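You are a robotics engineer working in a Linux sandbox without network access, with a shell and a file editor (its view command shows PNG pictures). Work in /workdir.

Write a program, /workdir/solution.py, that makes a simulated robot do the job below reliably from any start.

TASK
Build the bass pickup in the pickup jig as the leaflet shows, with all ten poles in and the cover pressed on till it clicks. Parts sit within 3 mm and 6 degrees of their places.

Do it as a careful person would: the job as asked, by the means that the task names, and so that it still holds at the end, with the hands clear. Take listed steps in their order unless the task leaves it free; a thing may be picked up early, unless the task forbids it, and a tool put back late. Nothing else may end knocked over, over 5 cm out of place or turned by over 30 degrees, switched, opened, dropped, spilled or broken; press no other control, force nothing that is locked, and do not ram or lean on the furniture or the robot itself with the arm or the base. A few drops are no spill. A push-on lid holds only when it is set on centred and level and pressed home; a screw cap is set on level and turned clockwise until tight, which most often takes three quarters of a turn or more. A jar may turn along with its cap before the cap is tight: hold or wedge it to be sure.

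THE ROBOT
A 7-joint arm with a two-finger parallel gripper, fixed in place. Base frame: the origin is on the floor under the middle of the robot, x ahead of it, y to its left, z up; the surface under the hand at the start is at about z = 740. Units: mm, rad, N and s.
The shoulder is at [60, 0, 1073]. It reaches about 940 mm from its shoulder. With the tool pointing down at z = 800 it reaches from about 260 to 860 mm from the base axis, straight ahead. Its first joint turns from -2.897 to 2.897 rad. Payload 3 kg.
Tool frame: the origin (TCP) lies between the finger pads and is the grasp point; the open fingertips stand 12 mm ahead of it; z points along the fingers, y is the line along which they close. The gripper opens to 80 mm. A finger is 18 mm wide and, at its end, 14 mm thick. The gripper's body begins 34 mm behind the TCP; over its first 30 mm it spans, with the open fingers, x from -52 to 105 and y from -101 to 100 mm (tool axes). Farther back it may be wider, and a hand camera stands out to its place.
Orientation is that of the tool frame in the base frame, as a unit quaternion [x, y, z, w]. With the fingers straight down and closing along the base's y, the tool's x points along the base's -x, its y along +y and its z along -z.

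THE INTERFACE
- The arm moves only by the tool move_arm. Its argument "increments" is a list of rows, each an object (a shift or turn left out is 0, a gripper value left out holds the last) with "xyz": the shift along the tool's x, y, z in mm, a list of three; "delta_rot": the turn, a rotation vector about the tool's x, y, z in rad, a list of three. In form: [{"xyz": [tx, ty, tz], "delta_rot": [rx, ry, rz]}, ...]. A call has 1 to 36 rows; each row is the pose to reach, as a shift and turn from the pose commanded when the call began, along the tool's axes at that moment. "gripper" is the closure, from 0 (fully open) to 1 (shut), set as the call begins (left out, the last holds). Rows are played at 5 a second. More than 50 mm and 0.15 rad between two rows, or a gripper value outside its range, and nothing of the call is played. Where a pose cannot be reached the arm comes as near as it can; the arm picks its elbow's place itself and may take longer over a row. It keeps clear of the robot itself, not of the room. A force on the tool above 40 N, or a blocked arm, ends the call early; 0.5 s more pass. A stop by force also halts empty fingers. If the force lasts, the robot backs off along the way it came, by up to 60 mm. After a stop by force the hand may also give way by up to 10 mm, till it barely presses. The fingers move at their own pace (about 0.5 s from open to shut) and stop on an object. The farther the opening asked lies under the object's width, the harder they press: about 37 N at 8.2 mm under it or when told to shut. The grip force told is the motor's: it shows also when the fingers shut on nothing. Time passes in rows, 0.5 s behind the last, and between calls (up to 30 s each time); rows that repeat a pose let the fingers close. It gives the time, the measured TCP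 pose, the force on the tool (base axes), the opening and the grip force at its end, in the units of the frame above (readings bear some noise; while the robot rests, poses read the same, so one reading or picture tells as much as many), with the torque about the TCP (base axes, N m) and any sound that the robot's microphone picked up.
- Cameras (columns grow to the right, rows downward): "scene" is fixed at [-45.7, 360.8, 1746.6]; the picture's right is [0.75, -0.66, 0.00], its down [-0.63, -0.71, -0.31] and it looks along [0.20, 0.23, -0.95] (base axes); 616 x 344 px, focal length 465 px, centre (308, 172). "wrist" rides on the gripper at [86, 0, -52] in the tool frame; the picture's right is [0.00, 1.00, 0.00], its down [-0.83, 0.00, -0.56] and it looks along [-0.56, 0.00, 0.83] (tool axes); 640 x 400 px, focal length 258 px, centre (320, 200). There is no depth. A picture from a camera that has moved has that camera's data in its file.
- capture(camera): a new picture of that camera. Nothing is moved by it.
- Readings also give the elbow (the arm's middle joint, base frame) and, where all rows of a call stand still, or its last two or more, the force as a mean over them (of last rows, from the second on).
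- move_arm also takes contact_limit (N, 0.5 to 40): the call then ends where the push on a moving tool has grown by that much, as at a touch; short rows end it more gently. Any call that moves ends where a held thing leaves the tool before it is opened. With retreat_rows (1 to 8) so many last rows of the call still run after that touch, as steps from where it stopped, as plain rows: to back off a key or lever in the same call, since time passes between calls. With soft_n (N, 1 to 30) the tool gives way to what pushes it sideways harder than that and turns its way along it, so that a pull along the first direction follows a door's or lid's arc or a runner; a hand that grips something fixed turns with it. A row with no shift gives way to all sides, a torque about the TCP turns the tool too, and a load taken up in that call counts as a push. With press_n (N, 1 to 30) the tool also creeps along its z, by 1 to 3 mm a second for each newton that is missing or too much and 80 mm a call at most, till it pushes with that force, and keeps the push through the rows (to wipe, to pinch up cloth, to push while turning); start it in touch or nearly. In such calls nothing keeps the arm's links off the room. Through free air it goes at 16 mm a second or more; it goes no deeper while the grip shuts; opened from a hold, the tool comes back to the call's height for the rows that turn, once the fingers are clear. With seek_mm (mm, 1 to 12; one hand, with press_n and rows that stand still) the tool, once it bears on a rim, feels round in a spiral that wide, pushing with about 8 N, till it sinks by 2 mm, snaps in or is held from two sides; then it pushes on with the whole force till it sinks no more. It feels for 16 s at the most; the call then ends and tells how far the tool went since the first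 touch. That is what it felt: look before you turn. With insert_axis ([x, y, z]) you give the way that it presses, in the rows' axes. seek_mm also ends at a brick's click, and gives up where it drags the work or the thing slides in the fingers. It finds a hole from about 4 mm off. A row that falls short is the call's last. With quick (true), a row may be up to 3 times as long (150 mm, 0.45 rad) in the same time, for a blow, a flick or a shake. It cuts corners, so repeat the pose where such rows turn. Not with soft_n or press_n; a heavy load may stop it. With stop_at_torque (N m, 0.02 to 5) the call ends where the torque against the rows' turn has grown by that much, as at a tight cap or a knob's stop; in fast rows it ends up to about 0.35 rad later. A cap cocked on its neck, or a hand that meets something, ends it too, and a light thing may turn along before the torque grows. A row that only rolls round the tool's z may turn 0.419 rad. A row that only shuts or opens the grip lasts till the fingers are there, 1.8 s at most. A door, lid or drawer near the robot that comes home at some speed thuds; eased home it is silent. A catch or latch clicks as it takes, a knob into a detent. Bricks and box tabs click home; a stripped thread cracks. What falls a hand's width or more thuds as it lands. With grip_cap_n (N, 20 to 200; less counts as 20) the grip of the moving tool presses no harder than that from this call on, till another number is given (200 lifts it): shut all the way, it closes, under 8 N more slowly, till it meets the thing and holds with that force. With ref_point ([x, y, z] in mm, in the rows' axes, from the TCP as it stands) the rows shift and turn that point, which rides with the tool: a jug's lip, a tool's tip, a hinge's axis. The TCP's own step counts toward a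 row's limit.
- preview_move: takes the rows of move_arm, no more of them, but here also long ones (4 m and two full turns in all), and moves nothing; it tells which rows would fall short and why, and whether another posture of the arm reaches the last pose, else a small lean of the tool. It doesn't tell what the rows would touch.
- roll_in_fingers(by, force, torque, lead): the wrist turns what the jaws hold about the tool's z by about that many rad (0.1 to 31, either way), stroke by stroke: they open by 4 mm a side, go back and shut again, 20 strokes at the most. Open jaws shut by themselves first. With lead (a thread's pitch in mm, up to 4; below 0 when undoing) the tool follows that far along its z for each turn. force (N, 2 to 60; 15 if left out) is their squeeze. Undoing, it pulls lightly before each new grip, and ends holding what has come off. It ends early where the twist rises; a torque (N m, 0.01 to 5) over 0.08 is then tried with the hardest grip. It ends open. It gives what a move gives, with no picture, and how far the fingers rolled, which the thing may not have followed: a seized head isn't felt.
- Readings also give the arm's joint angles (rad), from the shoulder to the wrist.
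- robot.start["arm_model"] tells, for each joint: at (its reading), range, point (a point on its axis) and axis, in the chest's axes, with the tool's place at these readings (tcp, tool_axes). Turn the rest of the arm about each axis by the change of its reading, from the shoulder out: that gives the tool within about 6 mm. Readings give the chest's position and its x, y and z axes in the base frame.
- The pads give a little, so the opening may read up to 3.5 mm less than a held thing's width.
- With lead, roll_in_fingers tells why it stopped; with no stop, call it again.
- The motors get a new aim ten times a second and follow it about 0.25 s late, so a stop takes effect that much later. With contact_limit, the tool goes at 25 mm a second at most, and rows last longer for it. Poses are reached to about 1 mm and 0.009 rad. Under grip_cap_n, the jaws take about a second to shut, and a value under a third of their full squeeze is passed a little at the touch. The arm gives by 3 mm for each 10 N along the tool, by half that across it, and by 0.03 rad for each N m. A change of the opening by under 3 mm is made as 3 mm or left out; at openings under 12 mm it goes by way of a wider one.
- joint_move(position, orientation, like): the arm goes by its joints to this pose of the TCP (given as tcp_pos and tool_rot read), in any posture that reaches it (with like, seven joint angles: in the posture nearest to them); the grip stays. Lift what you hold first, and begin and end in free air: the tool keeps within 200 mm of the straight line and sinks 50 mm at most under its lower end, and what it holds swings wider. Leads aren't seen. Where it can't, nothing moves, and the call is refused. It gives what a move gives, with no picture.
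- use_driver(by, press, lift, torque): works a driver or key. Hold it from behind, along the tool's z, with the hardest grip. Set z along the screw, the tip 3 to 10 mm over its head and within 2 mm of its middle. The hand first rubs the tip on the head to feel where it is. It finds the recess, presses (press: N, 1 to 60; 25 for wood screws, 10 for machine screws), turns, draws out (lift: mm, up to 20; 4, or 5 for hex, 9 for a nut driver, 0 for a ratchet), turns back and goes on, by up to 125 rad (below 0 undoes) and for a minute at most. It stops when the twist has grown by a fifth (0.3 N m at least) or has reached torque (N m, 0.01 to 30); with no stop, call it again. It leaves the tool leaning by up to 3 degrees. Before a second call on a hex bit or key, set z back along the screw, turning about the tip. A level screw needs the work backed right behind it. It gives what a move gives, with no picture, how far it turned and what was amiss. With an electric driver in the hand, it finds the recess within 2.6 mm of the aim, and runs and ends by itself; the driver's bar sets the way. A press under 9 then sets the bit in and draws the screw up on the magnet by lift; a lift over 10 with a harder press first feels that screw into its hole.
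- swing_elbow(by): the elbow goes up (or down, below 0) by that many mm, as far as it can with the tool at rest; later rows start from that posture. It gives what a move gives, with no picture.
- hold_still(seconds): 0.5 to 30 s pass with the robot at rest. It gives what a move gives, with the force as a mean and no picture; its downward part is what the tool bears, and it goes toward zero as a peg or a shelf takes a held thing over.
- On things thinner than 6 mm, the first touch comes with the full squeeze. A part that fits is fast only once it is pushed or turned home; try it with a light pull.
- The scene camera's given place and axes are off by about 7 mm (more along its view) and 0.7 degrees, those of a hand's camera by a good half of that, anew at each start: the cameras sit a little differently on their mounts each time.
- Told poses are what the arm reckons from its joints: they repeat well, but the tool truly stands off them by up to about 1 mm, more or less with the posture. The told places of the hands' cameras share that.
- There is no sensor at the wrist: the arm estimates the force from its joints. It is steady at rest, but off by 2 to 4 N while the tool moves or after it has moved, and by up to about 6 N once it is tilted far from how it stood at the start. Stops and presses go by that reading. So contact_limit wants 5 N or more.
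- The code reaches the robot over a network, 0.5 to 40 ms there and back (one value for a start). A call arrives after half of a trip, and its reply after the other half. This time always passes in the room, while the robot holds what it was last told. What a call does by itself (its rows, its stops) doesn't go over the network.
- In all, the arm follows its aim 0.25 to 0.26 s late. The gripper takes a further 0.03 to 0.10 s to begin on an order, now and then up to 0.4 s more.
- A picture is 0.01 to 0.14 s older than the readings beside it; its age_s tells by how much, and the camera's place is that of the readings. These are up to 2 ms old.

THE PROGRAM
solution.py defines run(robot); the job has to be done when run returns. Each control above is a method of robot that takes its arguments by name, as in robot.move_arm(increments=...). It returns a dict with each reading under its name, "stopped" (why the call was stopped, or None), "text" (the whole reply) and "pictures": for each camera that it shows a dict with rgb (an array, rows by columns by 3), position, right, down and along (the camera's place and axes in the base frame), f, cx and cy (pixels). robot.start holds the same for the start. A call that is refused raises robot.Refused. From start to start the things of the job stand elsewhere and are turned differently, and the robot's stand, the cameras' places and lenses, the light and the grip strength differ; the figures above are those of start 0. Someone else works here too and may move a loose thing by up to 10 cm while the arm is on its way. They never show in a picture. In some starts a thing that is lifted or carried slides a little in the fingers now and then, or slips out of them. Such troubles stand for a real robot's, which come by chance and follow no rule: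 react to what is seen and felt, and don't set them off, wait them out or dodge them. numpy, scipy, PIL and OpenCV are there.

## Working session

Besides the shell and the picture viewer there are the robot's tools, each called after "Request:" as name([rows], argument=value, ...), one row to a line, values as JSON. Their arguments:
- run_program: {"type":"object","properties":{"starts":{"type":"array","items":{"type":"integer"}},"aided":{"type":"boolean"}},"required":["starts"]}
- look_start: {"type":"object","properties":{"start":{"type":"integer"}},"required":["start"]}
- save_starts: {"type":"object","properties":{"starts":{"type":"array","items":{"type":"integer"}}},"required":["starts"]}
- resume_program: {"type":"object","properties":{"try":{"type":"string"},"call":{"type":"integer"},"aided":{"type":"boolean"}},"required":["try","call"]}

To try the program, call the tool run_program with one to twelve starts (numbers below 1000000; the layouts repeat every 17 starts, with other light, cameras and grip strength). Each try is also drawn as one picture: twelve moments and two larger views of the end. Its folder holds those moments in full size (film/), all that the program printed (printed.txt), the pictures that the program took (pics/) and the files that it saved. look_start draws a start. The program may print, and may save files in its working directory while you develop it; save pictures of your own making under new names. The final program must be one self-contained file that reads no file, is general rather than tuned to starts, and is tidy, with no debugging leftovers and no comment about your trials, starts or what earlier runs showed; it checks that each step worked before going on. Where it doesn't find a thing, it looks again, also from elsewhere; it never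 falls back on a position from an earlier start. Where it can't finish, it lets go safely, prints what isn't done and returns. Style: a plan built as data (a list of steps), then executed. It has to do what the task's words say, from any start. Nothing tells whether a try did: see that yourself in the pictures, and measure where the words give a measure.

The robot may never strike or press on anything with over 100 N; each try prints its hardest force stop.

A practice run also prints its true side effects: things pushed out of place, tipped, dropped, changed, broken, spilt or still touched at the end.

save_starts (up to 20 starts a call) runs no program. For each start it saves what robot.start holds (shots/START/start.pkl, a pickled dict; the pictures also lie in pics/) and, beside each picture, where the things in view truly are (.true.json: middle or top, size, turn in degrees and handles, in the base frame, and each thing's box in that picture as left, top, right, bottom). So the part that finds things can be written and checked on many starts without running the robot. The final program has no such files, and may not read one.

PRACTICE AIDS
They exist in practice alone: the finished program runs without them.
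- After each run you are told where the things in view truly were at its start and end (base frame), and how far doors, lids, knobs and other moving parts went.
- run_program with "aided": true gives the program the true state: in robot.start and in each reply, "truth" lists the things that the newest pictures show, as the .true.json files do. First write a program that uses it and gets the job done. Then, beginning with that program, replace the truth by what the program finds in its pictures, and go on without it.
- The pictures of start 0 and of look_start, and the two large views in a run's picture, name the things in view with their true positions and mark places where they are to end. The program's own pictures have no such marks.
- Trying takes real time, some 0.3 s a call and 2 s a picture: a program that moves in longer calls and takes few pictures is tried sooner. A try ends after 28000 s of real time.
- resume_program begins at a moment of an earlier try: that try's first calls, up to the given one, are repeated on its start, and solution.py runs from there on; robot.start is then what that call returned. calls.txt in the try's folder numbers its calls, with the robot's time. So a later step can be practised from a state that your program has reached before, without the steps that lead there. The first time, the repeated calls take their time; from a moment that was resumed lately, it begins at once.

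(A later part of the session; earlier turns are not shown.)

```bash
cd /workdir && cat src/4_bench.py src/5_arm.py src/6_plan.py
```

```text
# ---------------------------------------------------------------------------- the work place

class Thing:
    """A shape at a pose."""

    def __init__(self, shape, pose):
        self.shape, self.pose = shape, pose

    @property
    def body(self):
        return apply(self.pose, self.shape.body)

    def distance(self, points):
        """How far the points are outside the thing, taken as a cylinder or a box; below 0 inside it."""
        local, half_height = apply(inv(self.pose), points), self.shape.height / 2
        if self.shape is POLE:
            over = np.stack([np.hypot(local[..., 0], local[..., 1]) - POLE_RADIUS, np.abs(local[..., 2]) - half_height], -1)
        else:
            over = np.abs(local - [0, 0, half_height]) - [*self.shape.half, half_height]
        return np.linalg.norm(np.maximum(over, 0), axis=-1) + np.minimum(over.max(axis=-1), 0)


def lying(pose):
    return 45 < tilt(pose) < 135


def greyness(layer, wood):
    """0 for the bench's wood, about 1 for steel or paper, below 0 for darker wood."""
    return (wood[1] + wood[2] - layer[..., 1] - layer[..., 2]) / 0.86


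def spot_poles(pictures, grid, z, wood, things):
    """The poles on a surface at height z, as (score, pose).

    Only what faces up on a pole looks grey: a disc if it stands, a bar if it lies. Other grey
    nearby counts against it, but a single neighbour only so much.
    """
    x, y = np.meshgrid(*[np.arange(-16, 16.1, grid.cell)] * 2)
    found = []
    for level, yaws in ((POLE_LENGTH, [None]), (1.4 * POLE_RADIUS, range(0, 180, 12))):
        taller = [thing.body for thing in things if thing.body[:, 2].max() > grid.pose[2, 3] + z + level]
        layer = grid.mosaic(pictures, z + level, taller)
        grey = greyness(layer, wood) * (layer[..., 1] > wood[1] - 0.9)
        grey = np.maximum(cv2.GaussianBlur(grey, (0, 0), 0.8 / grid.cell), 0)
        grey[grid.footprint([thing.body for thing in things if thing.shape in (PLATE, COVER)
                             and thing.body[:, 2].max() > grid.pose[2, 3] + z], 3) > 0] = 0
        around = grey * (grid.footprint([thing.body for thing in things if thing.shape is POLE], 3) == 0)
        for yaw in yaws:
            if yaw is None:
                outside = np.hypot(x, y) - POLE_RADIUS
                pose = shift(z=z + POLE_LENGTH / 2)
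            else:
                along, across, _ = np.abs(apply(turn("z", -yaw), np.dstack([x, y, 0 * x]))).transpose(2, 0, 1)
                outside = np.maximum(along - POLE_LENGTH / 2, across - 0.85 * POLE_RADIUS)
                pose = shift(z=z + POLE_RADIUS) @ turn("z", yaw) @ turn("y", 90)
            core, ring = outside < -2.2, np.abs(outside - 3.2) < 0.6
            background = np.minimum(cv2.dilate(around, ring.astype(np.uint8)), 0.15 + 1.3 * cv2.filter2D(around, -1, ring / ring.sum()))
            score = cv2.GaussianBlur(cv2.erode(grey, core.astype(np.uint8)) - background, (0, 0), 0.7 / grid.cell)
            for row, column in np.argwhere((score > 0.1) & (score == cv2.dilate(score, np.ones((7, 7), np.uint8)))):
                spot = grid.at(column, row) @ pose
                found.append((float(score[row, column]), spot if lying(spot) else shift(*spot[:3, 3])))
    best = []
    for score, pose in sorted(found, key=lambda spot: -spot[0]):
        if all(gap(pose, other) > 8.5 for _, other in best):
            best.append((score, pose))
    return best


def calibrate(pictures, jig):
    """The camera's true pose on the hand and the jig's pose, from pictures of the jig from several sides."""
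    def sight(index, picture):
        def place(x):
            tool = picture.tool @ shift(*x[12 + 3 * index:15 + 3 * index])
            return inv(tool @ nudge(x[:6]) @ NOMINAL_EYE) @ jig @ nudge(x[6:12])
        return picture, JIG.outlines, picture.open_view(picture.fingers), place

    spread = [4, 4, 4, 0.6, 0.6, 0.6, 8, 8, 5, 0, 0, 3] + [0.1] * 3 * len(pictures)
    change, quality = fit([sight(*item) for item in enumerate(pictures)], spread, (16, 10, 6, 4, 3, 2, 2))
    if min(share for share, _ in quality) < 0.55:
        raise Trouble("the pictures of the jig don't agree")
    return nudge(change[:6]) @ NOMINAL_EYE, jig @ nudge(change[6:12])


class Bench:
    """What is known of the work place: the jig, the parts in it, the loose parts and all else."""

    CLUTTER_HEIGHT, LEAFLET_HEIGHT, LEAFLET_LEAN = 36, 280, np.radians(28)
    PARTS = {BLOCK: 1, PLATE: 1, COIL: 2, COVER: 1, POLE: 10}

    def __init__(self, jig):
        self.jig, self.level, self.back = Thing(JIG, jig), jig[2, 3], heading(jig[:, 1])
        self.fixed = [self.jig] + [Thing(STOP, jig @ shift(45.2 * i, 20.7 * j)) for i, j in CORNERS]
        self.built, self.loose, self.rest, self.no_poles, self.maybe_poles = {}, [], [], [], []
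        self.grid = self.wood = self.off_clutter = self.leaflet_foot = None

    @property
    def things(self):
        return self.fixed + self.rest + list(self.built.values()) + self.loose

    def parts(self, shape):
        return [thing for thing in self.loose if thing.shape is shape]

    def missing(self, shape):
        return self.PARTS[shape] - sum(thing.shape is shape for thing in self.things)

    def survey(self, pictures, half_x, half_y):
        """Finds all that lies loose within a rectangle about the jig."""
        self.grid = Grid(self.jig.pose, half_x, half_y, 1)
        coarse = Grid(self.jig.pose, half_x, half_y, 2.5)
        self.wood = np.median(coarse.mosaic(pictures, 0), axis=(0, 1))
        self.loose = []
        for shape in (BLOCK, PLATE, COIL, COVER):
            self.find_parts(shape, pictures, coarse)
        for plate in self.parts(PLATE):
            if not self.rest and abs(plate.pose[2, 3] - self.level - RAIL.height) < 3:
                foot = shift(*plate.pose[:2, 3], self.level) @ turn("z", heading(plate.pose[:, 0]))
                self.rest = [Thing(RAIL, foot @ shift(-36)), Thing(RAIL, foot @ shift(36)), Thing(TIE, foot)]
        self.find_poles(pictures)
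        self.map_clutter(pictures)

    def find_parts(self, shape, pictures, grid):
        """Looks for the missing parts of a shape: level on the bench or the rest, then askew on other things."""
        level, askew = (5, 5, 0, 0, 0, 5), (5, 5, 3, 4, 3, 5)
        heights = [(RAIL.height, level)] * (shape is PLATE) + [(0, level)] + [(z, askew) for z in (16, 7, 25, 34)]
        for z, spread in heights:
            if not self.missing(shape):
                return
            guesses = [guess @ shift(x) for _, guess in match(shape, pictures, grid, 3 * self.PARTS[shape], z)
                       for x in (HOLES[1:-1] if shape is COIL else [0])]
            found = [measure(shape.outlines, guess, pictures, spread, radii=(9, 6, 4, 3, 3)) for guess in guesses]
            for pose, share in sorted(found, key=by_share, reverse=True):
                middle = apply(pose, [0, 0, shape.height / 2])
                taken = any(thing.distance(middle) < 0 for thing in self.things if thing.shape in (shape, JIG))
                if share > 0.65 and self.missing(shape) and not taken and self.has_colour(shape, pose, pictures):
                    self.loose.append(Thing(shape, levelled(pose) if tilt(pose) < 3 else pose))

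    def has_colour(self, shape, pose, pictures):
        """Whether the top that is seen at a pose has the shape's colour rather than another part's."""
        seen = np.median(Grid(pose, 26, 9, 2).mosaic(pictures, shape.height), axis=(0, 1)) - self.wood

        def difference(other):
            return np.linalg.norm((seen - tones(170 * np.array(other.paint[0][1])) + tones([170] * 3)) * [1, 0.6, 0.6])

        return shape is BLOCK or shape is min((PLATE, COIL, COVER), key=difference)

    def find_poles(self, pictures):
        """Looks for the missing poles on the bench and on top of the jig, the block and the coils.

        Only clear finds on the bench count at once; the others want a closer look.
        """
        bases = [thing for thing in self.things if thing.shape in (JIG, BLOCK, COIL)]
        screws = [self.jig.pose @ shift(74 * i, 39 * j) for i, j in CORNERS]
        spots, self.maybe_poles = [], []
        for base in [None] + bases:
            grid = Grid(levelled(base.pose), 100, 65, 1) if base else self.grid
            for score, pose in spot_poles(pictures, grid, base.shape.height if base else 0, self.wood, self.things):
                under = [thing for thing in bases if thing.distance(np.r_[pose[:2, 3], thing.pose[2, 3] + 1]) < 0.5]
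                known = screws + [thing.pose for thing in self.things if thing.shape is POLE and not lying(pose)]
                if max(under, key=lambda thing: thing.body[:, 2].max(), default=None) is base:
                    if min(gap(pose, other) for other in known) > 5:
                        spots.append((score - 0.05 * sum(gap(pose, other) < 10 for other in self.no_poles), pose, base))
        for score, pose, base in sorted(spots, key=lambda spot: -spot[0]):
            if score > 0.45 and not base and all(gap(pose, other) > 10 for other in self.no_poles):
                if self.lacks_pole(pose):
                    self.loose.append(Thing(POLE, pose))
            elif score > 0.18:
                self.maybe_poles.append(Thing(POLE, pose))

    def lacks_pole(self, pose):
        """Whether a pole is still missing that could be at a pose."""
        return self.missing(POLE) > 0 and all(gap(pose, pole.pose) > 8.5 for pole in self.parts(POLE))

    def map_clutter(self, pictures):
        """Maps what is neither bare bench nor a known thing, and the foot of the leaning leaflets."""
        bodies = [thing.body for thing in self.things]
        layer = self.grid.mosaic(pictures, 0)
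        paper = ((greyness(layer, self.wood) > 0.3) & (layer[..., 0] > self.wood[0] - 0.5)).astype(np.uint8)
        paper = cv2.morphologyEx(paper, cv2.MORPH_OPEN, np.ones((9, 61), np.uint8))
        paper[self.grid.footprint(bodies, 15) > 0] = 0
        paper[self.grid.ys < 100] = 0
        foot = np.where(paper.any(axis=0), self.grid.ys[paper.argmax(axis=0)], 1000)
        self.leaflet_foot = cv2.erode(foot[None], np.ones((1, 61), np.uint8))[0]
        layer = self.grid.mosaic(pictures, 8, bodies)
        odd = np.linalg.norm(cv2.GaussianBlur(layer - self.wood, (0, 0), 1.2) * [0.25, 1, 1], axis=2) > 0.3
        odd &= (self.grid.footprint(bodies, 4) == 0) & (self.grid.ys[:, None] < self.leaflet_foot - 8)
        odd = cv2.dilate(cv2.morphologyEx(odd.astype(np.uint8), cv2.MORPH_OPEN, disc(1)), disc(3))
        self.off_clutter = cv2.distanceTransform(1 - odd, cv2.DIST_L2, 5)

    def clearance(self, points, without=()):
        """How near the points come to anything but the bench top itself."""
        middle = points.mean(axis=0)
        reach = np.linalg.norm(points - middle, axis=1).max() + 30
        distances = [thing.distance(points) for thing in self.things
                     if thing not in without and np.linalg.norm(thing.pose[:3, 3] - middle) < reach + sum(thing.shape.half)]
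        if self.grid is not None:
            cells, height = self.grid.cells(points), points[:, 2] - self.level
            column, row = np.clip(cells.round().astype(int), 0, np.array(self.off_clutter.shape[::-1]) - 1).T
            behind = cells[:, 1] + self.grid.ys[0] - self.leaflet_foot[column]
            off_leaflet = height * np.sin(self.LEAFLET_LEAN) - behind * np.cos(self.LEAFLET_LEAN)
            distances.append(np.maximum(off_leaflet, height - self.LEAFLET_HEIGHT))
            distances.append(np.hypot(self.off_clutter[row, column], np.maximum(height - self.CLUTTER_HEIGHT, 0)))
        return np.min(distances, initial=30.0)


# ---------------------------------------------------------------------------- moving

SHOULDER = np.array([60.0, 0.0, 1073.0])


def bearing(position):
    return heading(np.asarray(position)[:2] - SHOULDER[:2])


def lean_and_yaw(pose):
    """A tool pose as the lean from upright (rotation vector) and the yaw, counted as the wrist winds."""
    axis = np.cross([0, 0, -1], pose[:3, 2])
    lean = axis / max(np.linalg.norm(axis), 1e-9) * np.degrees(np.arccos(np.clip(-pose[2, 2], -1, 1)))
    yaw = heading(-(nudge([0, 0, 0, *-lean]) @ pose)[:3, 0])
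    middle = bearing(pose[:3, 3] - 200 * pose[:3, 2]) + 45
    return lean, middle + wrap(yaw - middle)


def strain(pose):
    """How near a tool pose is to the arm's limits: 0 is at ease, from 1 on it is out of reach."""
    flange = pose[:3, 3] - 207 * pose[:3, 2] - SHOULDER
    outward = flange - (flange @ pose[:3, 2]) * pose[:3, 2]
    stretch = np.linalg.norm(flange - 88 * outward / np.linalg.norm(outward))
    wound = abs(lean_and_yaw(pose)[1] - bearing(flange + SHOULDER) - 45)
    return max(0.0, (stretch - 690) / 24, (260 - stretch) / 50, (wound - 135) / 20)


def path(start, end, stride, twist=7.5):
    """Poses on the straight way from start to end, at most stride mm and twist degrees apart."""
    (lean_a, yaw_a), (lean_b, yaw_b) = lean_and_yaw(start), lean_and_yaw(end)
    way = end[:3, 3] - start[:3, 3]
    angle = np.linalg.norm(lean_b - lean_a) + abs(yaw_b - yaw_a)
    count = int(max(np.linalg.norm(way) / stride, angle / twist)) + 1
    return [shift(*(start[:3, 3] + t * way)) @ nudge([0, 0, 0, *(lean_a + t * (lean_b - lean_a))])
            @ hand_pose((0, 0, 0), yaw_a + t * (yaw_b - yaw_a)) for t in np.arange(1, count + 1) / count]


class Arm:
    """Moves the tool to poses in the base frame and keeps track of the commanded pose."""

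    def __init__(self, robot):
        self.robot, self.reading, self.eye = robot, robot.start, NOMINAL_EYE
        self.aim, self.held_width, self.clicked = self.tool, 0, False

    @property
    def tool(self):
        pose = shift(*self.reading["tcp_pos"])
        pose[:3, :3] = Rotation.from_quat(self.reading["tool_rot"]).as_matrix()
        return pose

    @property
    def opening(self):
        return self.reading["grip_width"]

    @property
    def twisted(self):
        """Whether the first and the third joint have wound against each other."""
        return abs(self.reading["joint angles"][2]) > 1.0

    def untwist(self, pose):
        """Goes to a pose in free air, ending in the plain posture."""
        like = [np.radians(bearing(pose[:3, 3])), 0.2, 0, 2.0, 0, 0.9, 0]
        self.reading = self.robot.joint_move(position=pose[:3, 3].tolist(), like=like,
                                             orientation=Rotation.from_matrix(pose[:3, :3]).as_quat().tolist())
        self.aim = self.tool

    def rows(self, poses):
        steps = [inv(self.aim) @ pose for pose in poses]
        return [{"xyz": step[:3, 3].tolist(), "delta_rot": Rotation.from_matrix(step[:3, :3]).as_rotvec().tolist()}
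                for step in steps]

    def can_reach(self, *waypoints):
        poses = [pose for a, b in zip((self.aim, *waypoints), waypoints) for pose in path(a, b, 200, 60)]
        return "every row is in reach" in self.robot.preview_move(increments=self.rows(poses))["text"]

    def play(self, poses, **options):
        """Plays the poses as one call; tells whether it was stopped early."""
        self.reading = self.robot.move_arm(increments=self.rows(poses), **options)
        stopped, text = bool(self.reading["stopped"]), self.reading["text"]
        self.clicked |= "snap" in text or "click" in text
        if "now the measured one" in text or "press_n" in options:
            self.aim = self.tool
        elif stopped or "out of reach" in text:
            self.aim = min(poses, key=lambda pose: np.abs((pose - self.tool) * [300, 300, 300, 1]).sum()).copy()
            self.aim[:3, 3] = self.tool[:3, 3]
        else:
            self.aim = poses[-1].copy()
        if self.opening < self.held_width - 4.5:
            self.held_width = 0
            raise Trouble("the part slipped out of the fingers")
        return stopped

    def go(self, *waypoints, stride=35, opening=None):
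        """Goes through free air from pose to pose and comes to rest at the last."""
        poses = [pose for a, b in zip((self.aim, *waypoints), waypoints) for pose in path(a, b, stride) + [b]]
        options = {} if opening is None else {"gripper": 1 - opening / 80}
        for first in range(0, len(poses), 36):
            if self.play(poses[first:first + 36], **options):
                raise Trouble(f"the arm was stopped ({self.reading['stopped']})")
        self.arrive()
        miss = inv(self.aim) @ self.tool
        self.aim = self.aim @ nudge(np.r_[miss[:3, 3], Rotation.from_matrix(miss[:3, :3]).as_rotvec(True)] * 0.3)

    def arrive(self, **options):
        """Makes up for a miss of the aim; tells whether that was stopped early."""
        target = self.aim
        for settled in (False, True, False, True):
            if np.linalg.norm((self.tool - target)[:3, 3]) < 1.4:
                break
            if settled:
                self.aim = self.tool
            if self.play(path(self.aim, target, 4)[:33] + [target] * 2, **options):
                return True
        return False

    def lower(self, target, slow_from, force=7):
        """Goes down to a pose, the last mm slowly, and stops at a touch; gives how far above that was."""
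        poses = path(self.aim, raised(target, slow_from), 4, 2) + path(raised(target, slow_from), target, 1.5)
        touched = any(self.play(poses[first:first + 36], contact_limit=force) for first in range(0, len(poses), 36))
        return self.tool[2, 3] - target[2, 3] if touched or self.arrive(contact_limit=force) else 0

    def feel_in(self, width):
        """Feels round on a rim till the held thing sinks in."""
        down = self.aim[:3, :3].T @ [0, 0, -1]
        self.play([self.aim] * 2, press_n=8, seek_mm=width, insert_axis=down.tolist())

    def grip(self, width):
        self.play([self.aim] * 6, gripper=1, grip_cap_n=30)
        if not width - 3.6 < self.opening < width + 1.5:
            raise Trouble(f"the fingers closed to {self.opening:.1f} mm instead of {width}")
        self.held_width = width

    def release(self, opening):
        self.held_width = 0
        self.play([self.aim] * 3, gripper=1 - min(opening, 80) / 80)

    def look(self):
        data = self.robot.capture(camera="wrist")["pictures"]["wrist"]
        return Picture(data, self.reading["tcp_pos"], self.opening, self.eye)


def viewpoint(point, yaw, pitch, distance):
    """A tool pose in reach from which the camera sees a point at that distance, just clear of the fingers."""
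    poses = [hand_pose((0, 0, 0), yaw, pitch + more) for more in range(0, 45, 5)]
    poses = [shift(*(point - apply(pose @ NOMINAL_EYE, [0, -0.1 * distance, distance]))) @ pose for pose in poses]
    return min(poses, key=lambda pose: max(strain(pose), 0.7))


# ---------------------------------------------------------------------------- choosing how to hold

# An option is a tool pose with the fingers' opening there. For a grasp, width is what the fingers
# close on; a makeshift one only serves to move the thing to a better place, and swing is the change
# of pitch that brings a lying pole upright.
Option = namedtuple("Option", "cost pose opening width makeshift swing", defaults=(0, False, 0))
SHALLOW = 3.8


def fingers_at(pose, opening):
    return apply(pose, np.vstack(on_both_fingers(FINGER_POINTS, opening)))


def tips_at(point, yaw, pitch, roll, offset=0.0):
    """The tool pose that puts the point between the fingers' ends, offset mm towards the camera."""
    return hand_pose(point, yaw, pitch, roll) @ shift(-offset, 0, -TIP)


def above(pose, opening, level):
    """The pose, raised if need be so that no fingertip is under a level."""
    return raised(pose, max(0, level - fingers_at(pose, opening)[:, 2].min()))


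def part_grasps(thing, depth, level):
    """Grasps across a part, with the fingertips depth mm under its top or, second best, less."""
    width, height = 2 * thing.shape.half[1], thing.shape.height
    leans = product((0, 8, -8, 16, -16, 26, -26), (0, 3, -3, 7, -7, 12, -12, 18, -18))
    for (pitch, roll), flip, along in product(leans, (0, 180), (0, -10, 10, -22, 22, -34, 34)):
        makeshift = abs(roll) > 3 or abs(along) > 10 or abs(pitch) > (16 if depth > SHALLOW else 0)
        for sink, extra in ((max(depth, 8) if makeshift else depth, 0), (min(SHALLOW, height - 0.9), 1.5)):
            slant = width / 2 * abs(np.sin(np.radians(roll)))
            wanted = thing.pose @ tips_at((along, 0, height - sink - slant), flip, pitch, roll)
            pose = above(wanted, width, level + 0.8)
            if sink + PAD * abs(np.sin(np.radians(pitch))) - (pose - wanted)[2, 3] > 1.5:
                cost = abs(pitch) / 12 + abs(roll) / 3 + abs(along) / 12 + 2 * makeshift + extra
                yield Option(cost, pose, width + 14, width, makeshift)
                yield Option(cost + 0.6, pose, width + 7, width, makeshift)


@cache
def round_grasps():
    """Grasps by the upper end of a pole that stands with its centre at the origin."""
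    choices = product(range(0, 360, 6), (0, 8, 16, 24), (0, -3, 3, -5.2, 5.2, -6.5, 6.5), (20, 15))
    return [Option(pitch / 12 + (offset / 4) ** 2 + (opening < 20) * 0.5, tips_at((0, 0, 2.5), yaw, pitch, 0, offset),
                   opening, 2 * POLE_RADIUS, abs(offset) > 6) for yaw, pitch, offset, opening in choices]


def standing_grasps(thing):
    place = shift(*thing.pose[:3, 3])
    return [option._replace(pose=place @ option.pose) for option in round_grasps()]


def lying_grasps(thing):
    """Grasps of a lying pole: slanted ones that can swing it upright, and plain ones that can only move it."""
    middle, axis = thing.pose[:3, 3], heading(thing.pose[:, 2])
    for flip, roll, opening in product((0, 180), (0, 5, -5, 10, -10), (22, 15)):
        extra = 3 + abs(roll) / 5 + (opening < 20) * 0.5
        for pitch, cost in ((28, 0), (22, 0.5), (16, 1.5), (-45, 0.5), (-38, 1.5)):
            pose = hand_pose((0, 0, 0), axis + flip, pitch, roll)
            corners = apply(pose, [(-PAD, 0, TIP), (PAD, 0, TIP)])
            to_foot = apply(turn("z", axis + flip), [np.sign(pitch), 0, 0])
            pose = shift(*(middle + to_foot * (POLE_LENGTH / 2 - 2.5 - (corners @ to_foot).max()))) @ pose
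            yield Option(cost + extra, low_on(pose, thing), opening, 2 * POLE_RADIUS, True, -90 * np.sign(pitch))
        for pitch, offset, lift in product((0, 12, 24), (0, -4, 4), (0, 2.5, 5)):
            cost = 6 + extra + pitch / 12 + abs(offset) / 4 + lift
            across, lengthwise = (raised(low_on(tips_at(middle, axis + flip + more, pitch, roll, offset), thing), lift)
                                  for more in (0, 90))
            yield Option(cost, across, opening, 2 * POLE_RADIUS, True)
            yield Option(cost + 1 - lift / 2, lengthwise, opening + 11, POLE_LENGTH, True)


def low_on(pose, pole):
    """The pose at the height where the fingertips just clear what a pole lies on."""
    return raised(pose, pole.pose[2, 3] - POLE_RADIUS + 0.8 - fingers_at(pose, 12)[:, 2].min())


def tightness(bench, option, without=()):
    """A cost for coming near things with the hand; infinite if it would touch."""
    hand = apply(option.pose, HAND_POINTS)
    fingers = bench.clearance(fingers_at(option.pose, option.opening), without)
    if fingers < 0.7:
        return np.inf
    body = min(bench.clearance(hand), 2 * (hand[:, 2].min() - bench.level))
    return max(3 / fingers - 0.4, 0) + max(12 / body - 0.6, 0) if body > 6 else np.inf


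def ranked(options, further_cost):
    """The options that can be had, the cheapest first; further costs are reckoned only as needed."""
    queue = [(option.cost, index, False, option) for index, option in enumerate(options)]
    heapq.heapify(queue)
    while queue:
        cost, index, complete, option = heapq.heappop(queue)
        if complete:
            yield option._replace(cost=cost)
        elif (effort := strain(option.pose)) < 1 and (more := further_cost(option)) < np.inf:
            heapq.heappush(queue, (cost + 2 * effort + more, index, True, option))
```

```bash
cd /workdir && sed -n 1,290p src/7_job.py
```

```text
# ---------------------------------------------------------------------------- the job

# A seat is a part's place in the jig's frame.
Seat = namedtuple("Seat", "shape x y z")

PLATE_SEAT = Seat(PLATE, 0, 0, 16)
COIL_SEATS = [Seat(COIL, 0, y, 19) for y in (ROW, -ROW)]
POLE_SEATS = [Seat(POLE, x, y, 29) for y in (ROW, -ROW) for x in HOLES]
COVER_SEAT = Seat(COVER, 0, 0, 19.5)
BENCH_Z, HOVER = 740, 45
PROBES = [(0, 0), (1, 0), (-1, 0), (0, 1), (0, -1), (2, 0), (-2, 0), (1.2, 1), (-1.2, -1), (1.2, -1), (-1.2, 1), (3, 0), (-3, 0)]


class Job:
    def __init__(self, robot):
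        self.robot, self.arm = robot, Arm(robot)
        self.bench = self.stack = self.held = self.grip = self.sight = None
        self.surveyed, self.setbacks = False, 0
        self.random = np.random.default_rng(1)

    # ---- getting about

    def room(self, pose, opening):
        points = [fingers_at(pose, opening), apply(pose, HAND_POINTS)]
        if self.held:
            line = np.linspace(-1, 1, 9)
            body = self.held.shape.body
            points.append(apply(pose @ self.grip, np.vstack([body * [along, 1, 1] for along in line])))
        points = np.vstack(points)
        return min(self.bench.clearance(points), points[:, 2].min() - self.bench.level)

    def travel(self, target, opening=None):
        """Goes to a pose, at the least height at which the hand and its load clear everything."""
        if self.arm.twisted and not self.held:
            self.arm.go(raised(self.arm.aim, max(self.bench.level + 170 - self.arm.aim[2, 3], 0)))
            self.arm.untwist(hand_pose(apply(self.bench.jig.pose, [0, -20, 200]), self.bench.back))
        start, widest = self.arm.aim, max(self.arm.opening, opening or 0)
        for height in min(start[2, 3], target[2, 3]) + np.arange(0, 300, 10):
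            up, over = (raised(pose, max(0, height - pose[2, 3])) for pose in (start, target))
            if all(self.room(pose, widest) > 9 for pose in path(up, over, 12, 6)):
                break
        if opening is not None and up[2, 3] > start[2, 3]:
            self.arm.go(up)
        self.arm.go(up, over, target, stride=28 if self.held else 40, opening=opening)

    def view(self, point, yaw, pitch, distance, opening=80):
        self.travel(viewpoint(point, yaw, pitch, distance), opening)
        return self.arm.look()

    def choose(self, options, further_cost, what):
        """The cheapest option that the arm reaches; after setbacks, chance brings in other ones."""
        def cost(option):
            turning = abs(lean_and_yaw(option.pose)[1] - lean_and_yaw(self.arm.aim)[1])
            return further_cost(option) + turning / 400 + self.random.uniform(0, min(self.setbacks, 3) / 2)

        for option in islice(ranked(options, cost), 12):
            if self.arm.can_reach(raised(option.pose, HOVER), option.pose):
                return option
        raise Trouble(f"found no way to {what}")

    # ---- finding things

    def find_jig(self):
        scene = Picture(self.robot.capture(camera="scene")["pictures"]["scene"])
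        hints = [pose for _, pose in match(JIG, [scene], Grid(shift(300, 200, BENCH_Z), 600, 700, 3))]
        hints += [turn("z", angle) @ shift(620, 0, BENCH_Z) for angle in (45, 80, 10, -25, 115, -60)]
        for point in [hint[:3, 3] for hint in hints if 350 < gap(hint, np.eye(4)) < 850]:
            self.arm.go(viewpoint(point, bearing(point), -15, 400), opening=80)
            picture = self.arm.look()
            for _, guess in match(JIG, [picture], Grid(shift(*point), 330, 330, 2), 2):
                pose, share = measure(JIG.outlines, guess, [picture], (10, 10, 5, 1, 1, 5))
                if share > 0.6:
                    facing_away = abs(wrap(heading(pose[:, 1]) - bearing(pose[:3, 3]))) < 90
                    self.bench = Bench(levelled(pose) @ turn("z", 0 if facing_away else 180))
                    return
        raise Trouble("the jig is nowhere to be seen")

    def calibrate_camera(self):
        top, back = apply(self.bench.jig.pose, [0, 0, 16]), self.bench.back
        views = ((-75, 0), (0, -25), (0, 15), (90, -25), (90, 0), (170, 0))
        pictures = [self.view(top, back + yaw, pitch, 165) for yaw, pitch in views]
        self.arm.eye, self.stack = calibrate(pictures, self.bench.jig.pose)
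        self.bench = Bench(self.stack)

    def survey(self, *earlier):
        """Looks over the bench, and farther out while anything is missing; after setbacks from other sides."""
        near = [(x, -135) for x in (-255, -85, 85, 255)] + [(x, 100) for x in (255, 85, -85, -255)]
        far = [(-330, -20), (-260, -290), (0, -270), (260, -290), (380, -120), (380, 110), (170, -10), (0, -10), (-170, -10)]
        pictures, scatter = list(earlier), 25 * (self.setbacks > 1)
        for spots, half_sides in ((near, (440, 320)), (far, (520, 420))):
            for spot in spots:
                u, v, yaw = self.random.uniform(-scatter, scatter, 3)
                pictures.append(self.view(apply(self.bench.jig.pose @ shift(u, v), [*spot, 0]), self.bench.back + yaw, -15, 250))
            self.bench.survey(pictures, *half_sides)
            for pole in self.bench.maybe_poles[:8]:
                with suppress(Trouble):
                    if self.bench.lacks_pole(pole.pose):
                        self.look_closely(pole)
                        self.bench.loose.append(pole)
                        self.bench.map_clutter(pictures)
            if not any(self.bench.missing(shape) for shape in (PLATE, COIL, COVER, POLE)):
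                break
        self.surveyed = True

    def seat_pose(self, seat):
        return (self.bench.jig.pose if seat is PLATE_SEAT else self.stack) @ shift(seat.x, seat.y, seat.z)

    def look_again(self, thing, picture):
        """A loose thing's pose in a near picture."""
        outlines, starts, radii = thing.shape.outlines, [thing.pose], (5, 3, 2, 2)
        if thing.shape is not POLE:
            spread, radii = (4, 4, 2, 2, 2, 4), (14, 9, 6, 4, 3, 2, 2)
        else:
            starts += [shift(*offset) @ thing.pose for offset in circle(0, 0, 0, 2.5, 6)]
            spread = (2, 2, 0, 0, 0, 0)
            if lying(thing.pose):
                starts = [start @ turn("x", angle) for start in starts for angle in (0, -12, 12)]
                outlines, spread = outlines[1:], (0, 2, 2, 8, 0, 0)
        pose, share = max((measure(outlines, start, [picture], spread, radii=radii) for start in starts), key=by_share)
        if share < 0.55:
            if thing.shape is POLE:
                self.bench.no_poles.append(thing.pose)
            raise Trouble(f"the {thing.shape.name} is not where it was")
        return levelled(pose) if tilt(pose) < 3 else pose

    def look_closely(self, pole):
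        """Measures a pole from near by: a lying one from straight above, a standing one at a slant."""
        pitch = -25 if lying(pole.pose) else -5
        options = [Option(distance / 20, viewpoint(pole.pose[:3, 3], self.bench.back + yaw, pitch, distance), 80)
                   for yaw in range(-90, 181, 45) for distance in (150, 185)]
        view = self.choose(options, lambda option: 0 if self.room(option.pose, 80) > 15 else np.inf, "look at the pole")
        self.travel(view.pose, 80)
        pole.pose = self.look_again(pole, self.arm.look())

    def sight_in_hand(self, picture, guess):
        """The held part's pose in the tool frame as a picture shows it; the guess if it shows too little."""
        shape, tries = self.held.shape, [(picture.tool @ guess, 0.55)]
        if shape is POLE:
            starts, spread, radii = [shift(z=-slide) for slide in (0, 2, 4, 6)], (0.3, 0.3, 2, 1, 1, 0), (4, 3, 2, 2)
        else:
            starts = [shift(z=-slide) @ turn("y", pivot) for slide in (0, 3) for pivot in (0, -7, 7)]
            spread, radii = (3, 0.7, 3, 3, 5, 1), (16, 10, 6, 4, 3, 3)
        for start in starts:
            tries.append(measure(shape.outlines, picture.tool @ guess @ start, [picture], spread, radii=radii))
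            if tries[1][1] > 0.7:
                break
        return inv(picture.tool) @ max(tries, key=by_share)[0]

    def follow_slide(self, picture):
        """Corrects the grip by as much as the held part has moved in the picture since it was taken."""
        sight = self.sight_in_hand(picture, self.sight)
        before, now = (picture.project(apply(picture.tool @ pose, self.held.shape.body)) for pose in (self.sight, sight))
        if np.linalg.norm(now - before, axis=1).max() > 3:
            self.grip, self.sight = sight @ inv(self.sight) @ self.grip, sight

    def look_at_holes(self, pictures, rows):
        """Measures the coils in these rows; the stack has a little play in the jig."""
        outlines = [line._replace(points=line.points + [0, y, 19]) for y in rows
                    for x, line in zip_longest(HOLES, COIL.outlines) if Seat(POLE, x, y, 29) not in self.bench.built]
        hidden = [apply(thing.pose, prism(circle(0, 0, 10, POLE_RADIUS), 5))
                  for thing in self.bench.built.values() if thing.shape is POLE]
        if self.held:
            hidden.append(apply(pictures[0].tool @ self.grip, self.held.shape.body))
        pose, share = measure(outlines, self.bench.jig.pose, pictures, (1.5, 1.5, 0, 0, 0, 1), hidden)
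        if share < 0.45:
            raise Trouble("can't make out the coil's holes")
        self.restack(pose)

    def restack(self, stack):
        for thing in self.bench.built.values():
            thing.pose = stack @ inv(self.stack) @ thing.pose
        self.stack = stack

    def hole_is_empty(self, seat, picture):
        """An empty hole is far darker than the coil around it."""
        rings = [apply(self.seat_pose(seat), circle(0, 0, 4.8, radius)) for radius in (2.2, 8)]
        hole, around = (np.median(picture.sample(picture.rgb, picture.project(ring)[None]).mean(axis=2)) for ring in rings)
        return hole < 0.3 * around

    def pole_excess(self, seat, picture):
        """By how much the pole in a seat sticks out too far; None if no pole stands there."""
        shares = {excess: measure(stub(excess), self.seat_pose(seat), [picture], (1, 1, 0, 0, 0, 0), radii=(4, 3, 2, 2))[1]
                  for excess in range(0, 16, 3)}
        excess = max(shares, key=shares.get)
        return excess if shares[excess] > 0.7 and not self.hole_is_empty(seat, picture) else None

    def look_at_stack(self):
        """Pictures of the jig from straight above and from the front; after setbacks from other sides."""
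        middle = apply(self.bench.jig.pose, [0, 0, 30])
        yaw = self.bench.back + self.random.uniform(-25, 25) * (self.setbacks > 1)
        return [self.view(middle, yaw, pitch, distance) for pitch, distance in ((-25, 150), (5, 135))]

    def confirm_part(self, seat, pictures):
        """Takes a part as built if the pictures show it in its seat.

        From above, glare hides the colours; from the front, the cover's sides mirror the jig.
        """
        wanted = self.bench.jig.pose @ shift(seat.x, seat.y, seat.z)
        coloured = self.bench.has_colour(seat.shape, wanted, pictures[1:])
        pictures = pictures[:1] if seat is COVER_SEAT else pictures
        pose, share = measure(seat.shape.outlines, wanted, pictures, (2, 2, 3, 2, 2, 2))
        self.bench.built.pop(seat, None)
        if share < 0.6 or displacement(seat.shape, wanted, pose) > 3.5 or not coloured:
            return False
        pose, _ = measure(seat.shape.outlines, wanted, pictures, (2, 2, 0, 0, 0, 2))
        self.restack(pose @ shift(-seat.x, -seat.y, -seat.z))
        self.bench.built[seat] = Thing(seat.shape, pose)
        return True

    def count_poles(self, pictures):
        self.look_at_holes(pictures, (ROW, -ROW))
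        for seat in POLE_SEATS:
            self.bench.built.pop(seat, None)
            if (excess := self.pole_excess(seat, pictures[1])) is not None:
                self.bench.built[seat] = Thing(POLE, raised(self.seat_pose(seat), excess))

    def is_proud(self, seat):
        return self.bench.built[seat].pose[2, 3] > self.seat_pose(seat)[2, 3] + 1

    # ---- taking and putting down

    def grasps(self, thing, depth):
        if thing.shape is not POLE:
            return part_grasps(thing, depth, self.bench.level)
        return lying_grasps(thing) if lying(thing.pose) else standing_grasps(thing)

    def depth(self, seat):
        """How far the fingers reach down a part; beside a coil that is in, there is no room for them."""
        if seat.shape is COIL and any(other in self.bench.built for other in COIL_SEATS):
            return SHALLOW
        return {PLATE: 4.8, POLE: 7.5}.get(seat.shape, 10)

    def easiest(self, seat):
        """The loose part for a seat that is in the way there, or else the easiest to take."""
        def cost(thing):
            best = next(ranked(self.grasps(thing, self.depth(seat)), lambda option: tightness(self.bench, option, [thing])), None)
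            return best.cost if best else np.inf

        things, costs = sorted(self.bench.parts(seat.shape), key=lambda thing: gap(thing.pose, self.stack)), []
        if not things:
            raise Trouble(f"no loose {seat.shape.name} is to be seen")
        for thing in things:
            costs.append(cost(thing))
            if costs[-1] < 1 or gap(thing.pose, self.stack) < 55:
                break
        return things[int(np.argmin(costs))]

    def pick(self, thing, depth):
        """Takes a thing up after a last look: at a lying pole from straight above, else from over the grasp."""
        rolling = thing.shape is POLE and lying(thing.pose)
        if rolling:
            self.look_closely(thing)
        for _ in range(3):
            grasp = self.choose(self.grasps(thing, depth), lambda option: tightness(self.bench, option, [thing]),
                                f"take the {thing.shape.name}")
            self.travel(raised(grasp.pose, HOVER), grasp.opening)
            before = thing.pose
            if not rolling:
                thing.pose = self.look_again(thing, self.arm.look())
            if displacement(thing.shape, before, thing.pose) < 5:
                break
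        target = above(thing.pose @ inv(before) @ grasp.pose, grasp.width, self.bench.level + 0.8)
        if self.arm.lower(target, 12) > 1.5:
            raise Trouble(f"something is in the fingers' way at the {thing.shape.name}")
        self.arm.grip(grasp.width)
        self.bench.loose.remove(thing)
        self.held, self.grip = thing, inv(target) @ thing.pose
        self.grip[::2, 3] = (inv(self.arm.tool) @ thing.pose)[::2, 3]
        if not grasp.makeshift:
            self.sight = self.sight_in_hand(self.arm.look(), self.grip)
        self.arm.go(raised(self.arm.aim, 25), stride=10)
        return grasp

    def fetch(self, seat):
        """Ends with a part for the seat in the hand, held such that it can be fitted."""
        thing = self.easiest(seat)
        for _ in range(4):
            grasp = self.pick(thing, self.depth(seat))
            if not grasp.makeshift:
                return
            if grasp.swing:
                self.stand_up(grasp.swing)
            else:
                self.set_aside()
        raise Trouble(f"can't get a good hold of the {thing.shape.name}")

    def put_down(self, option, pose):
        """Lowers the held thing till it rests, and lets go."""
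        self.travel(raised(option.pose, 25))
        self.arm.lower(raised(option.pose, -1.5), 8)
```

```bash
cd /workdir && sed -n 290,540p src/7_job.py
```

```text
        self.arm.lower(raised(option.pose, -1.5), 8)
        self.arm.release(option.opening)
        self.held.pose = pose
        self.bench.loose.append(self.held)
        self.held = None
        self.arm.go(raised(self.arm.aim, 30), stride=10)

    def set_aside(self):
        """Puts the held thing on a free, handy piece of the bench."""
        shape, opening, now = self.held.shape, self.arm.opening + 12, self.arm.aim @ self.grip
        if shape is not POLE:
            resting = levelled(now)
        else:
            resting = shift(*now[:3, 3]) @ turn("z", heading(now[:, 2])) @ turn("y", 90) if lying(now) else shift(*now[:3, 3])
        height = resting[2, 3] - apply(resting, shape.body)[:, 2].min()
        axis, options = heading(resting[:, 2 if lying(resting) else 0]), []
        for u, v, flip in product(range(-260, 261, 20), range(-220, 121, 20), (-90, 90)):
            spot = apply(self.bench.jig.pose, [u, v, height])
            move = shift(*spot) @ turn("z", bearing(spot) + flip - axis) @ shift(*-now[:3, 3])
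            cost = gap(move @ now, now) / 150 + abs(gap(move @ now, shift(*SHOULDER)) - 560) / 150
            options.append(Option(cost, above(move @ self.arm.aim, opening, self.bench.level + 0.8), opening))

        def crowding(option):
            around = apply(shift(*(option.pose @ self.grip)[:2, 3], self.bench.level + 5),
                           np.vstack([circle(0, 0, 0, radius, 24) for radius in (0, 20, 40, 55, 70)]))
            return tightness(self.bench, option) + 100 / max(self.bench.clearance(around), 1e-3) - 100 / 30

        option = self.choose(options, crowding, f"put the {shape.name} down")
        move = option.pose @ inv(self.arm.aim)
        pose = move @ resting
        pose[2, 3] = self.bench.level + height
        self.put_down(option, pose)

    def stand_up(self, swing):
        """Swings the held pole upright and stands it near an edge of the jig or the block.

        There the slanted hand has room below it. What lean is left, the pole loses by itself.
        """
        foot = self.arm.aim[:3, :3] @ [np.sign(swing), 0, 0]
        grip = self.grip @ turn("x", 180 * ((self.arm.aim @ self.grip)[:3, 2] @ foot > 0))
        grip = grip @ turn("z", heading(grip[1, :2]) - 90)
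        spots = [apply(self.bench.jig.pose, [x, y, 16]) for x, y in product((-76, 76), (-18, 0, 18))]
        spots += [apply(self.bench.jig.pose, [x, -42, 16]) for x in (-15, 15)]
        spots += [apply(block.pose, [x, y, 18]) for block in self.bench.parts(BLOCK)
                  for x, y in [(-76, 0), (76, 0), *product((-48, -16, 16, 48), (-36, 36))]]
        options = []
        for spot, yaw, lean in product(spots, range(0, 360, 15), (0, 5, 10, 14)):
            leaning = [shift(*spot) @ turn("z", yaw) @ turn("y", side * lean) @ shift(z=POLE_LENGTH / 2 + lean / 12) @ inv(grip)
                       for side in (-1, 1)]
            pose = min(leaning, key=lambda pose: pose[2, 2])
            outward = pose[:2, 2] @ (spot - SHOULDER)[:2] / np.linalg.norm((spot - SHOULDER)[:2])
            options.append(Option((lean / 8) ** 2 + 4 * max(abs(outward + 0.1) - 0.3, 0) + gap(pose, self.arm.aim) / 400, pose, 22))
        option = self.choose(options, lambda option: tightness(self.bench, option), "stand the pole up")
        bottom = apply(option.pose @ grip, [0, 0, -POLE_LENGTH / 2])
        self.put_down(option, shift(*min(spots, key=lambda spot: np.linalg.norm(spot - bottom))) @ shift(z=POLE_LENGTH / 2))

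    # ---- fitting

    def line_up(self, seat):
        """Brings the held part over its seat and lines it up by sight.

        Gives the tool pose that would seat it, and how far above that the fingers have to stay. The
        second coil leans away from the first, which lets it down farther.
        """
        opening, hover = self.arm.opening + 7, 29 if seat.shape is POLE else 30
        lean = -7 * np.sign(seat.y) * (self.depth(seat) == SHALLOW)

        def seating(angle):
            return self.seat_pose(seat) @ turn("x", lean) @ turn("z", angle) @ inv(self.grip)

        def drop(pose):
            lifts = np.arange(0, 25, 0.5)
            return next((lift for lift in lifts if self.bench.clearance(fingers_at(raised(pose, lift), opening)) > 0.5), np.inf)

        def cost(option):
            return drop(option.pose) / 8 + tightness(self.bench, option._replace(pose=raised(option.pose, min(drop(option.pose), 25) + 8)))

        options = [Option(0, seating(angle), opening) for angle in range(0, 360, 10 if seat.shape is POLE else 180)]
        tool = self.choose(options, cost, f"fit the {seat.shape.name}").pose
        angle = heading((inv(seating(0) @ self.grip) @ tool @ self.grip)[:, 0])
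        for _ in range(4):
            self.travel(raised(tool, hover))
            picture = self.arm.look()
            self.follow_slide(picture)
            if seat.shape is POLE:
                self.look_at_holes([picture], [seat.y])
                if not self.hole_is_empty(seat, picture):
                    raise Trouble("the hole is not free")
            before, tool = tool, seating(angle)
            if displacement(seat.shape, before @ self.grip, tool @ self.grip) < 2.5:
                return tool, drop(tool)
        raise Trouble(f"the {seat.shape.name} doesn't keep still in the fingers")

    def let_go(self):
        self.arm.release(self.arm.opening + 7.5)
        self.held = None
        self.arm.go(raised(self.arm.aim, 36), stride=10)

    def fit_part(self, seat):
        if seat in self.bench.built:
            return
        self.fetch(seat)
        for _ in range(3):
            tool, drop = self.line_up(seat)
            if drop > 8:
                raise Trouble(f"held like this, the {seat.shape.name} can't be set low enough")
            short = self.arm.lower(raised(tool, drop - 2), 20 if seat is COVER_SEAT else 10) - 2
            if 1.5 < short < (19 if seat is COVER_SEAT else 8):
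                self.arm.feel_in(3)
                short = self.arm.tool[2, 3] - tool[2, 3] - drop
            if short < 2 and gap(self.arm.tool, tool) < 3.5:
                break
            self.arm.go(raised(self.arm.aim, 15), stride=10)
        else:
            raise Trouble(f"the {seat.shape.name} doesn't go into its place")
        self.let_go()
        if not self.confirm_part(seat, self.look_at_stack()):
            raise Trouble(f"the {seat.shape.name} doesn't sit right")

    def fit_pole(self, seat):
        if seat not in self.bench.built:
            self.insert_pole(seat)
        if self.is_proud(seat):
            self.press_pole(seat)

    def insert_pole(self, seat):
        """Where the pole meets the rim, it is lifted and tried a little aside: rubbing would tip it in the fingers."""
        self.fetch(seat)
        tool, drop = self.line_up(seat)
        drop = min(drop, 10)
        for aside in PROBES:
            target = shift(*apply(turn("z", heading(tool[:, 0])), [*aside, drop])) @ tool
            height = drop + self.arm.lower(target, 19 - drop, force=11)
            if height < 11:
                break
            if height > 18:
                raise Trouble("something lies over the hole")
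            self.arm.go(raised(self.arm.aim, 4))
        else:
            raise Trouble("the pole doesn't go into its hole")
        self.let_go()
        self.bench.built[seat] = Thing(POLE, self.seat_pose(seat))
        if self.pole_excess(seat, self.arm.look()) != 0:
            self.count_poles(self.look_at_stack())
        if seat not in self.bench.built:
            raise Trouble("the pole is not in its hole")

    def press_pole(self, seat):
        pose = tips_at(apply(self.seat_pose(seat), [0, 0, POLE_LENGTH / 2]), self.bench.back, 0, 0)
        self.travel(raised(pose, 25), 0)
        self.arm.lower(raised(pose, -1), 16)
        self.arm.play([self.arm.aim] * 10, press_n=25)
        self.arm.go(raised(self.arm.aim, 36), stride=10)
        self.count_poles(self.look_at_stack())

    def check_poles(self):
        """Makes sure that all ten poles are in and down before the cover hides the coils."""
        self.count_poles(self.look_at_stack())
        for seat in POLE_SEATS:
            self.fit_pole(seat)
        if any(seat not in self.bench.built or self.is_proud(seat) for seat in POLE_SEATS):
            raise Trouble("not all poles are down in their holes")

    def press_cover(self):
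        """Presses on both long rims of the cover, a little harder each time, till it clicks."""
        top = apply(self.seat_pose(COVER_SEAT), [0, 0, COVER.height])
        options = [Option(0, tips_at(top, heading(self.stack[:, 0]) + flip, 0, 0), 38) for flip in (0, 180)]
        pose = self.choose(options, lambda option: 0, "press the cover").pose
        self.travel(raised(pose, 20), 38)
        self.arm.lower(raised(pose, -1), 8)
        while not self.arm.clicked and self.arm.aim[2, 3] > pose[2, 3] - 18:
            if self.arm.play([raised(self.arm.aim, -0.5), raised(self.arm.aim, -1.0)]):
                break
        self.arm.go(raised(pose, 30), stride=8)
        if not self.arm.clicked:
            raise Trouble("the cover didn't click")

    def clear_hand(self):
        if not self.confirm_part(COVER_SEAT, self.look_at_stack()):
            raise Trouble("the cover doesn't sit right")
        self.arm.go(raised(self.arm.aim, 80))

    # ---- after a setback

    def free_hand(self):
        """Gets the hand up and empty, without dropping anything."""
        if not self.arm.held_width:
            self.held = None
            self.arm.release(max(self.arm.opening + 6, 16))
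        if self.bench and self.arm.tool[2, 3] < self.bench.level + 90:
            self.arm.go(raised(self.arm.aim, 35), stride=10)
        if self.held:
            self.set_aside()

    def take_stock(self):
        """Sees afresh what is in the jig and what lies about."""
        built, pictures = self.bench.built, self.look_at_stack()
        if all(seat in built for seat in POLE_SEATS):
            self.confirm_part(COVER_SEAT, pictures)
        elif all(seat in built for seat in COIL_SEATS):
            self.count_poles(pictures)
        elif PLATE_SEAT in built:
            for seat in COIL_SEATS:
                self.confirm_part(seat, pictures)
        else:
            self.confirm_part(PLATE_SEAT, pictures)
        self.survey(*pictures)


Step = namedtuple("Step", "what action arguments", defaults=[()])

PLAN = [
    Step("find the jig", Job.find_jig),
    Step("calibrate the wrist camera", Job.calibrate_camera),
    Step("find the parts", Job.survey),
    Step("lay the baseplate in the jig", Job.fit_part, [PLATE_SEAT]),
    *[Step(f"set coil {number} on its pins", Job.fit_part, [seat]) for number, seat in enumerate(COIL_SEATS, 1)],
    *[Step(f"put in pole {number}", Job.fit_pole, [seat]) for number, seat in enumerate(POLE_SEATS, 1)],
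    Step("check the poles", Job.check_poles),
    Step("set the cover on", Job.fit_part, [COVER_SEAT]),
    Step("press the cover till it clicks", Job.press_cover),
    Step("check the cover and clear the hand", Job.clear_hand),
]
ATTEMPTS = 8


def carry_out(job, step):
    """Tries a step, taking stock after each setback; tells whether it worked."""
    for job.setbacks in range(ATTEMPTS):
        try:
            if job.setbacks:
                job.free_hand()
                if job.surveyed:
                    job.take_stock()
            step.action(job, *step.arguments)
            return True
        except (Trouble, job.robot.Refused) as trouble:
            print(f"{step.what}: {trouble}")
    return False


def run(robot):
    job = Job(robot)
    for index, step in enumerate(PLAN):
        if not carry_out(job, step):
            with suppress(Trouble, robot.Refused):
                job.free_hand()
            print("Not done:", "; ".join(rest.what for rest in PLAN[index:]))
            return
    print("The pickup is built and its cover has clicked.")
```

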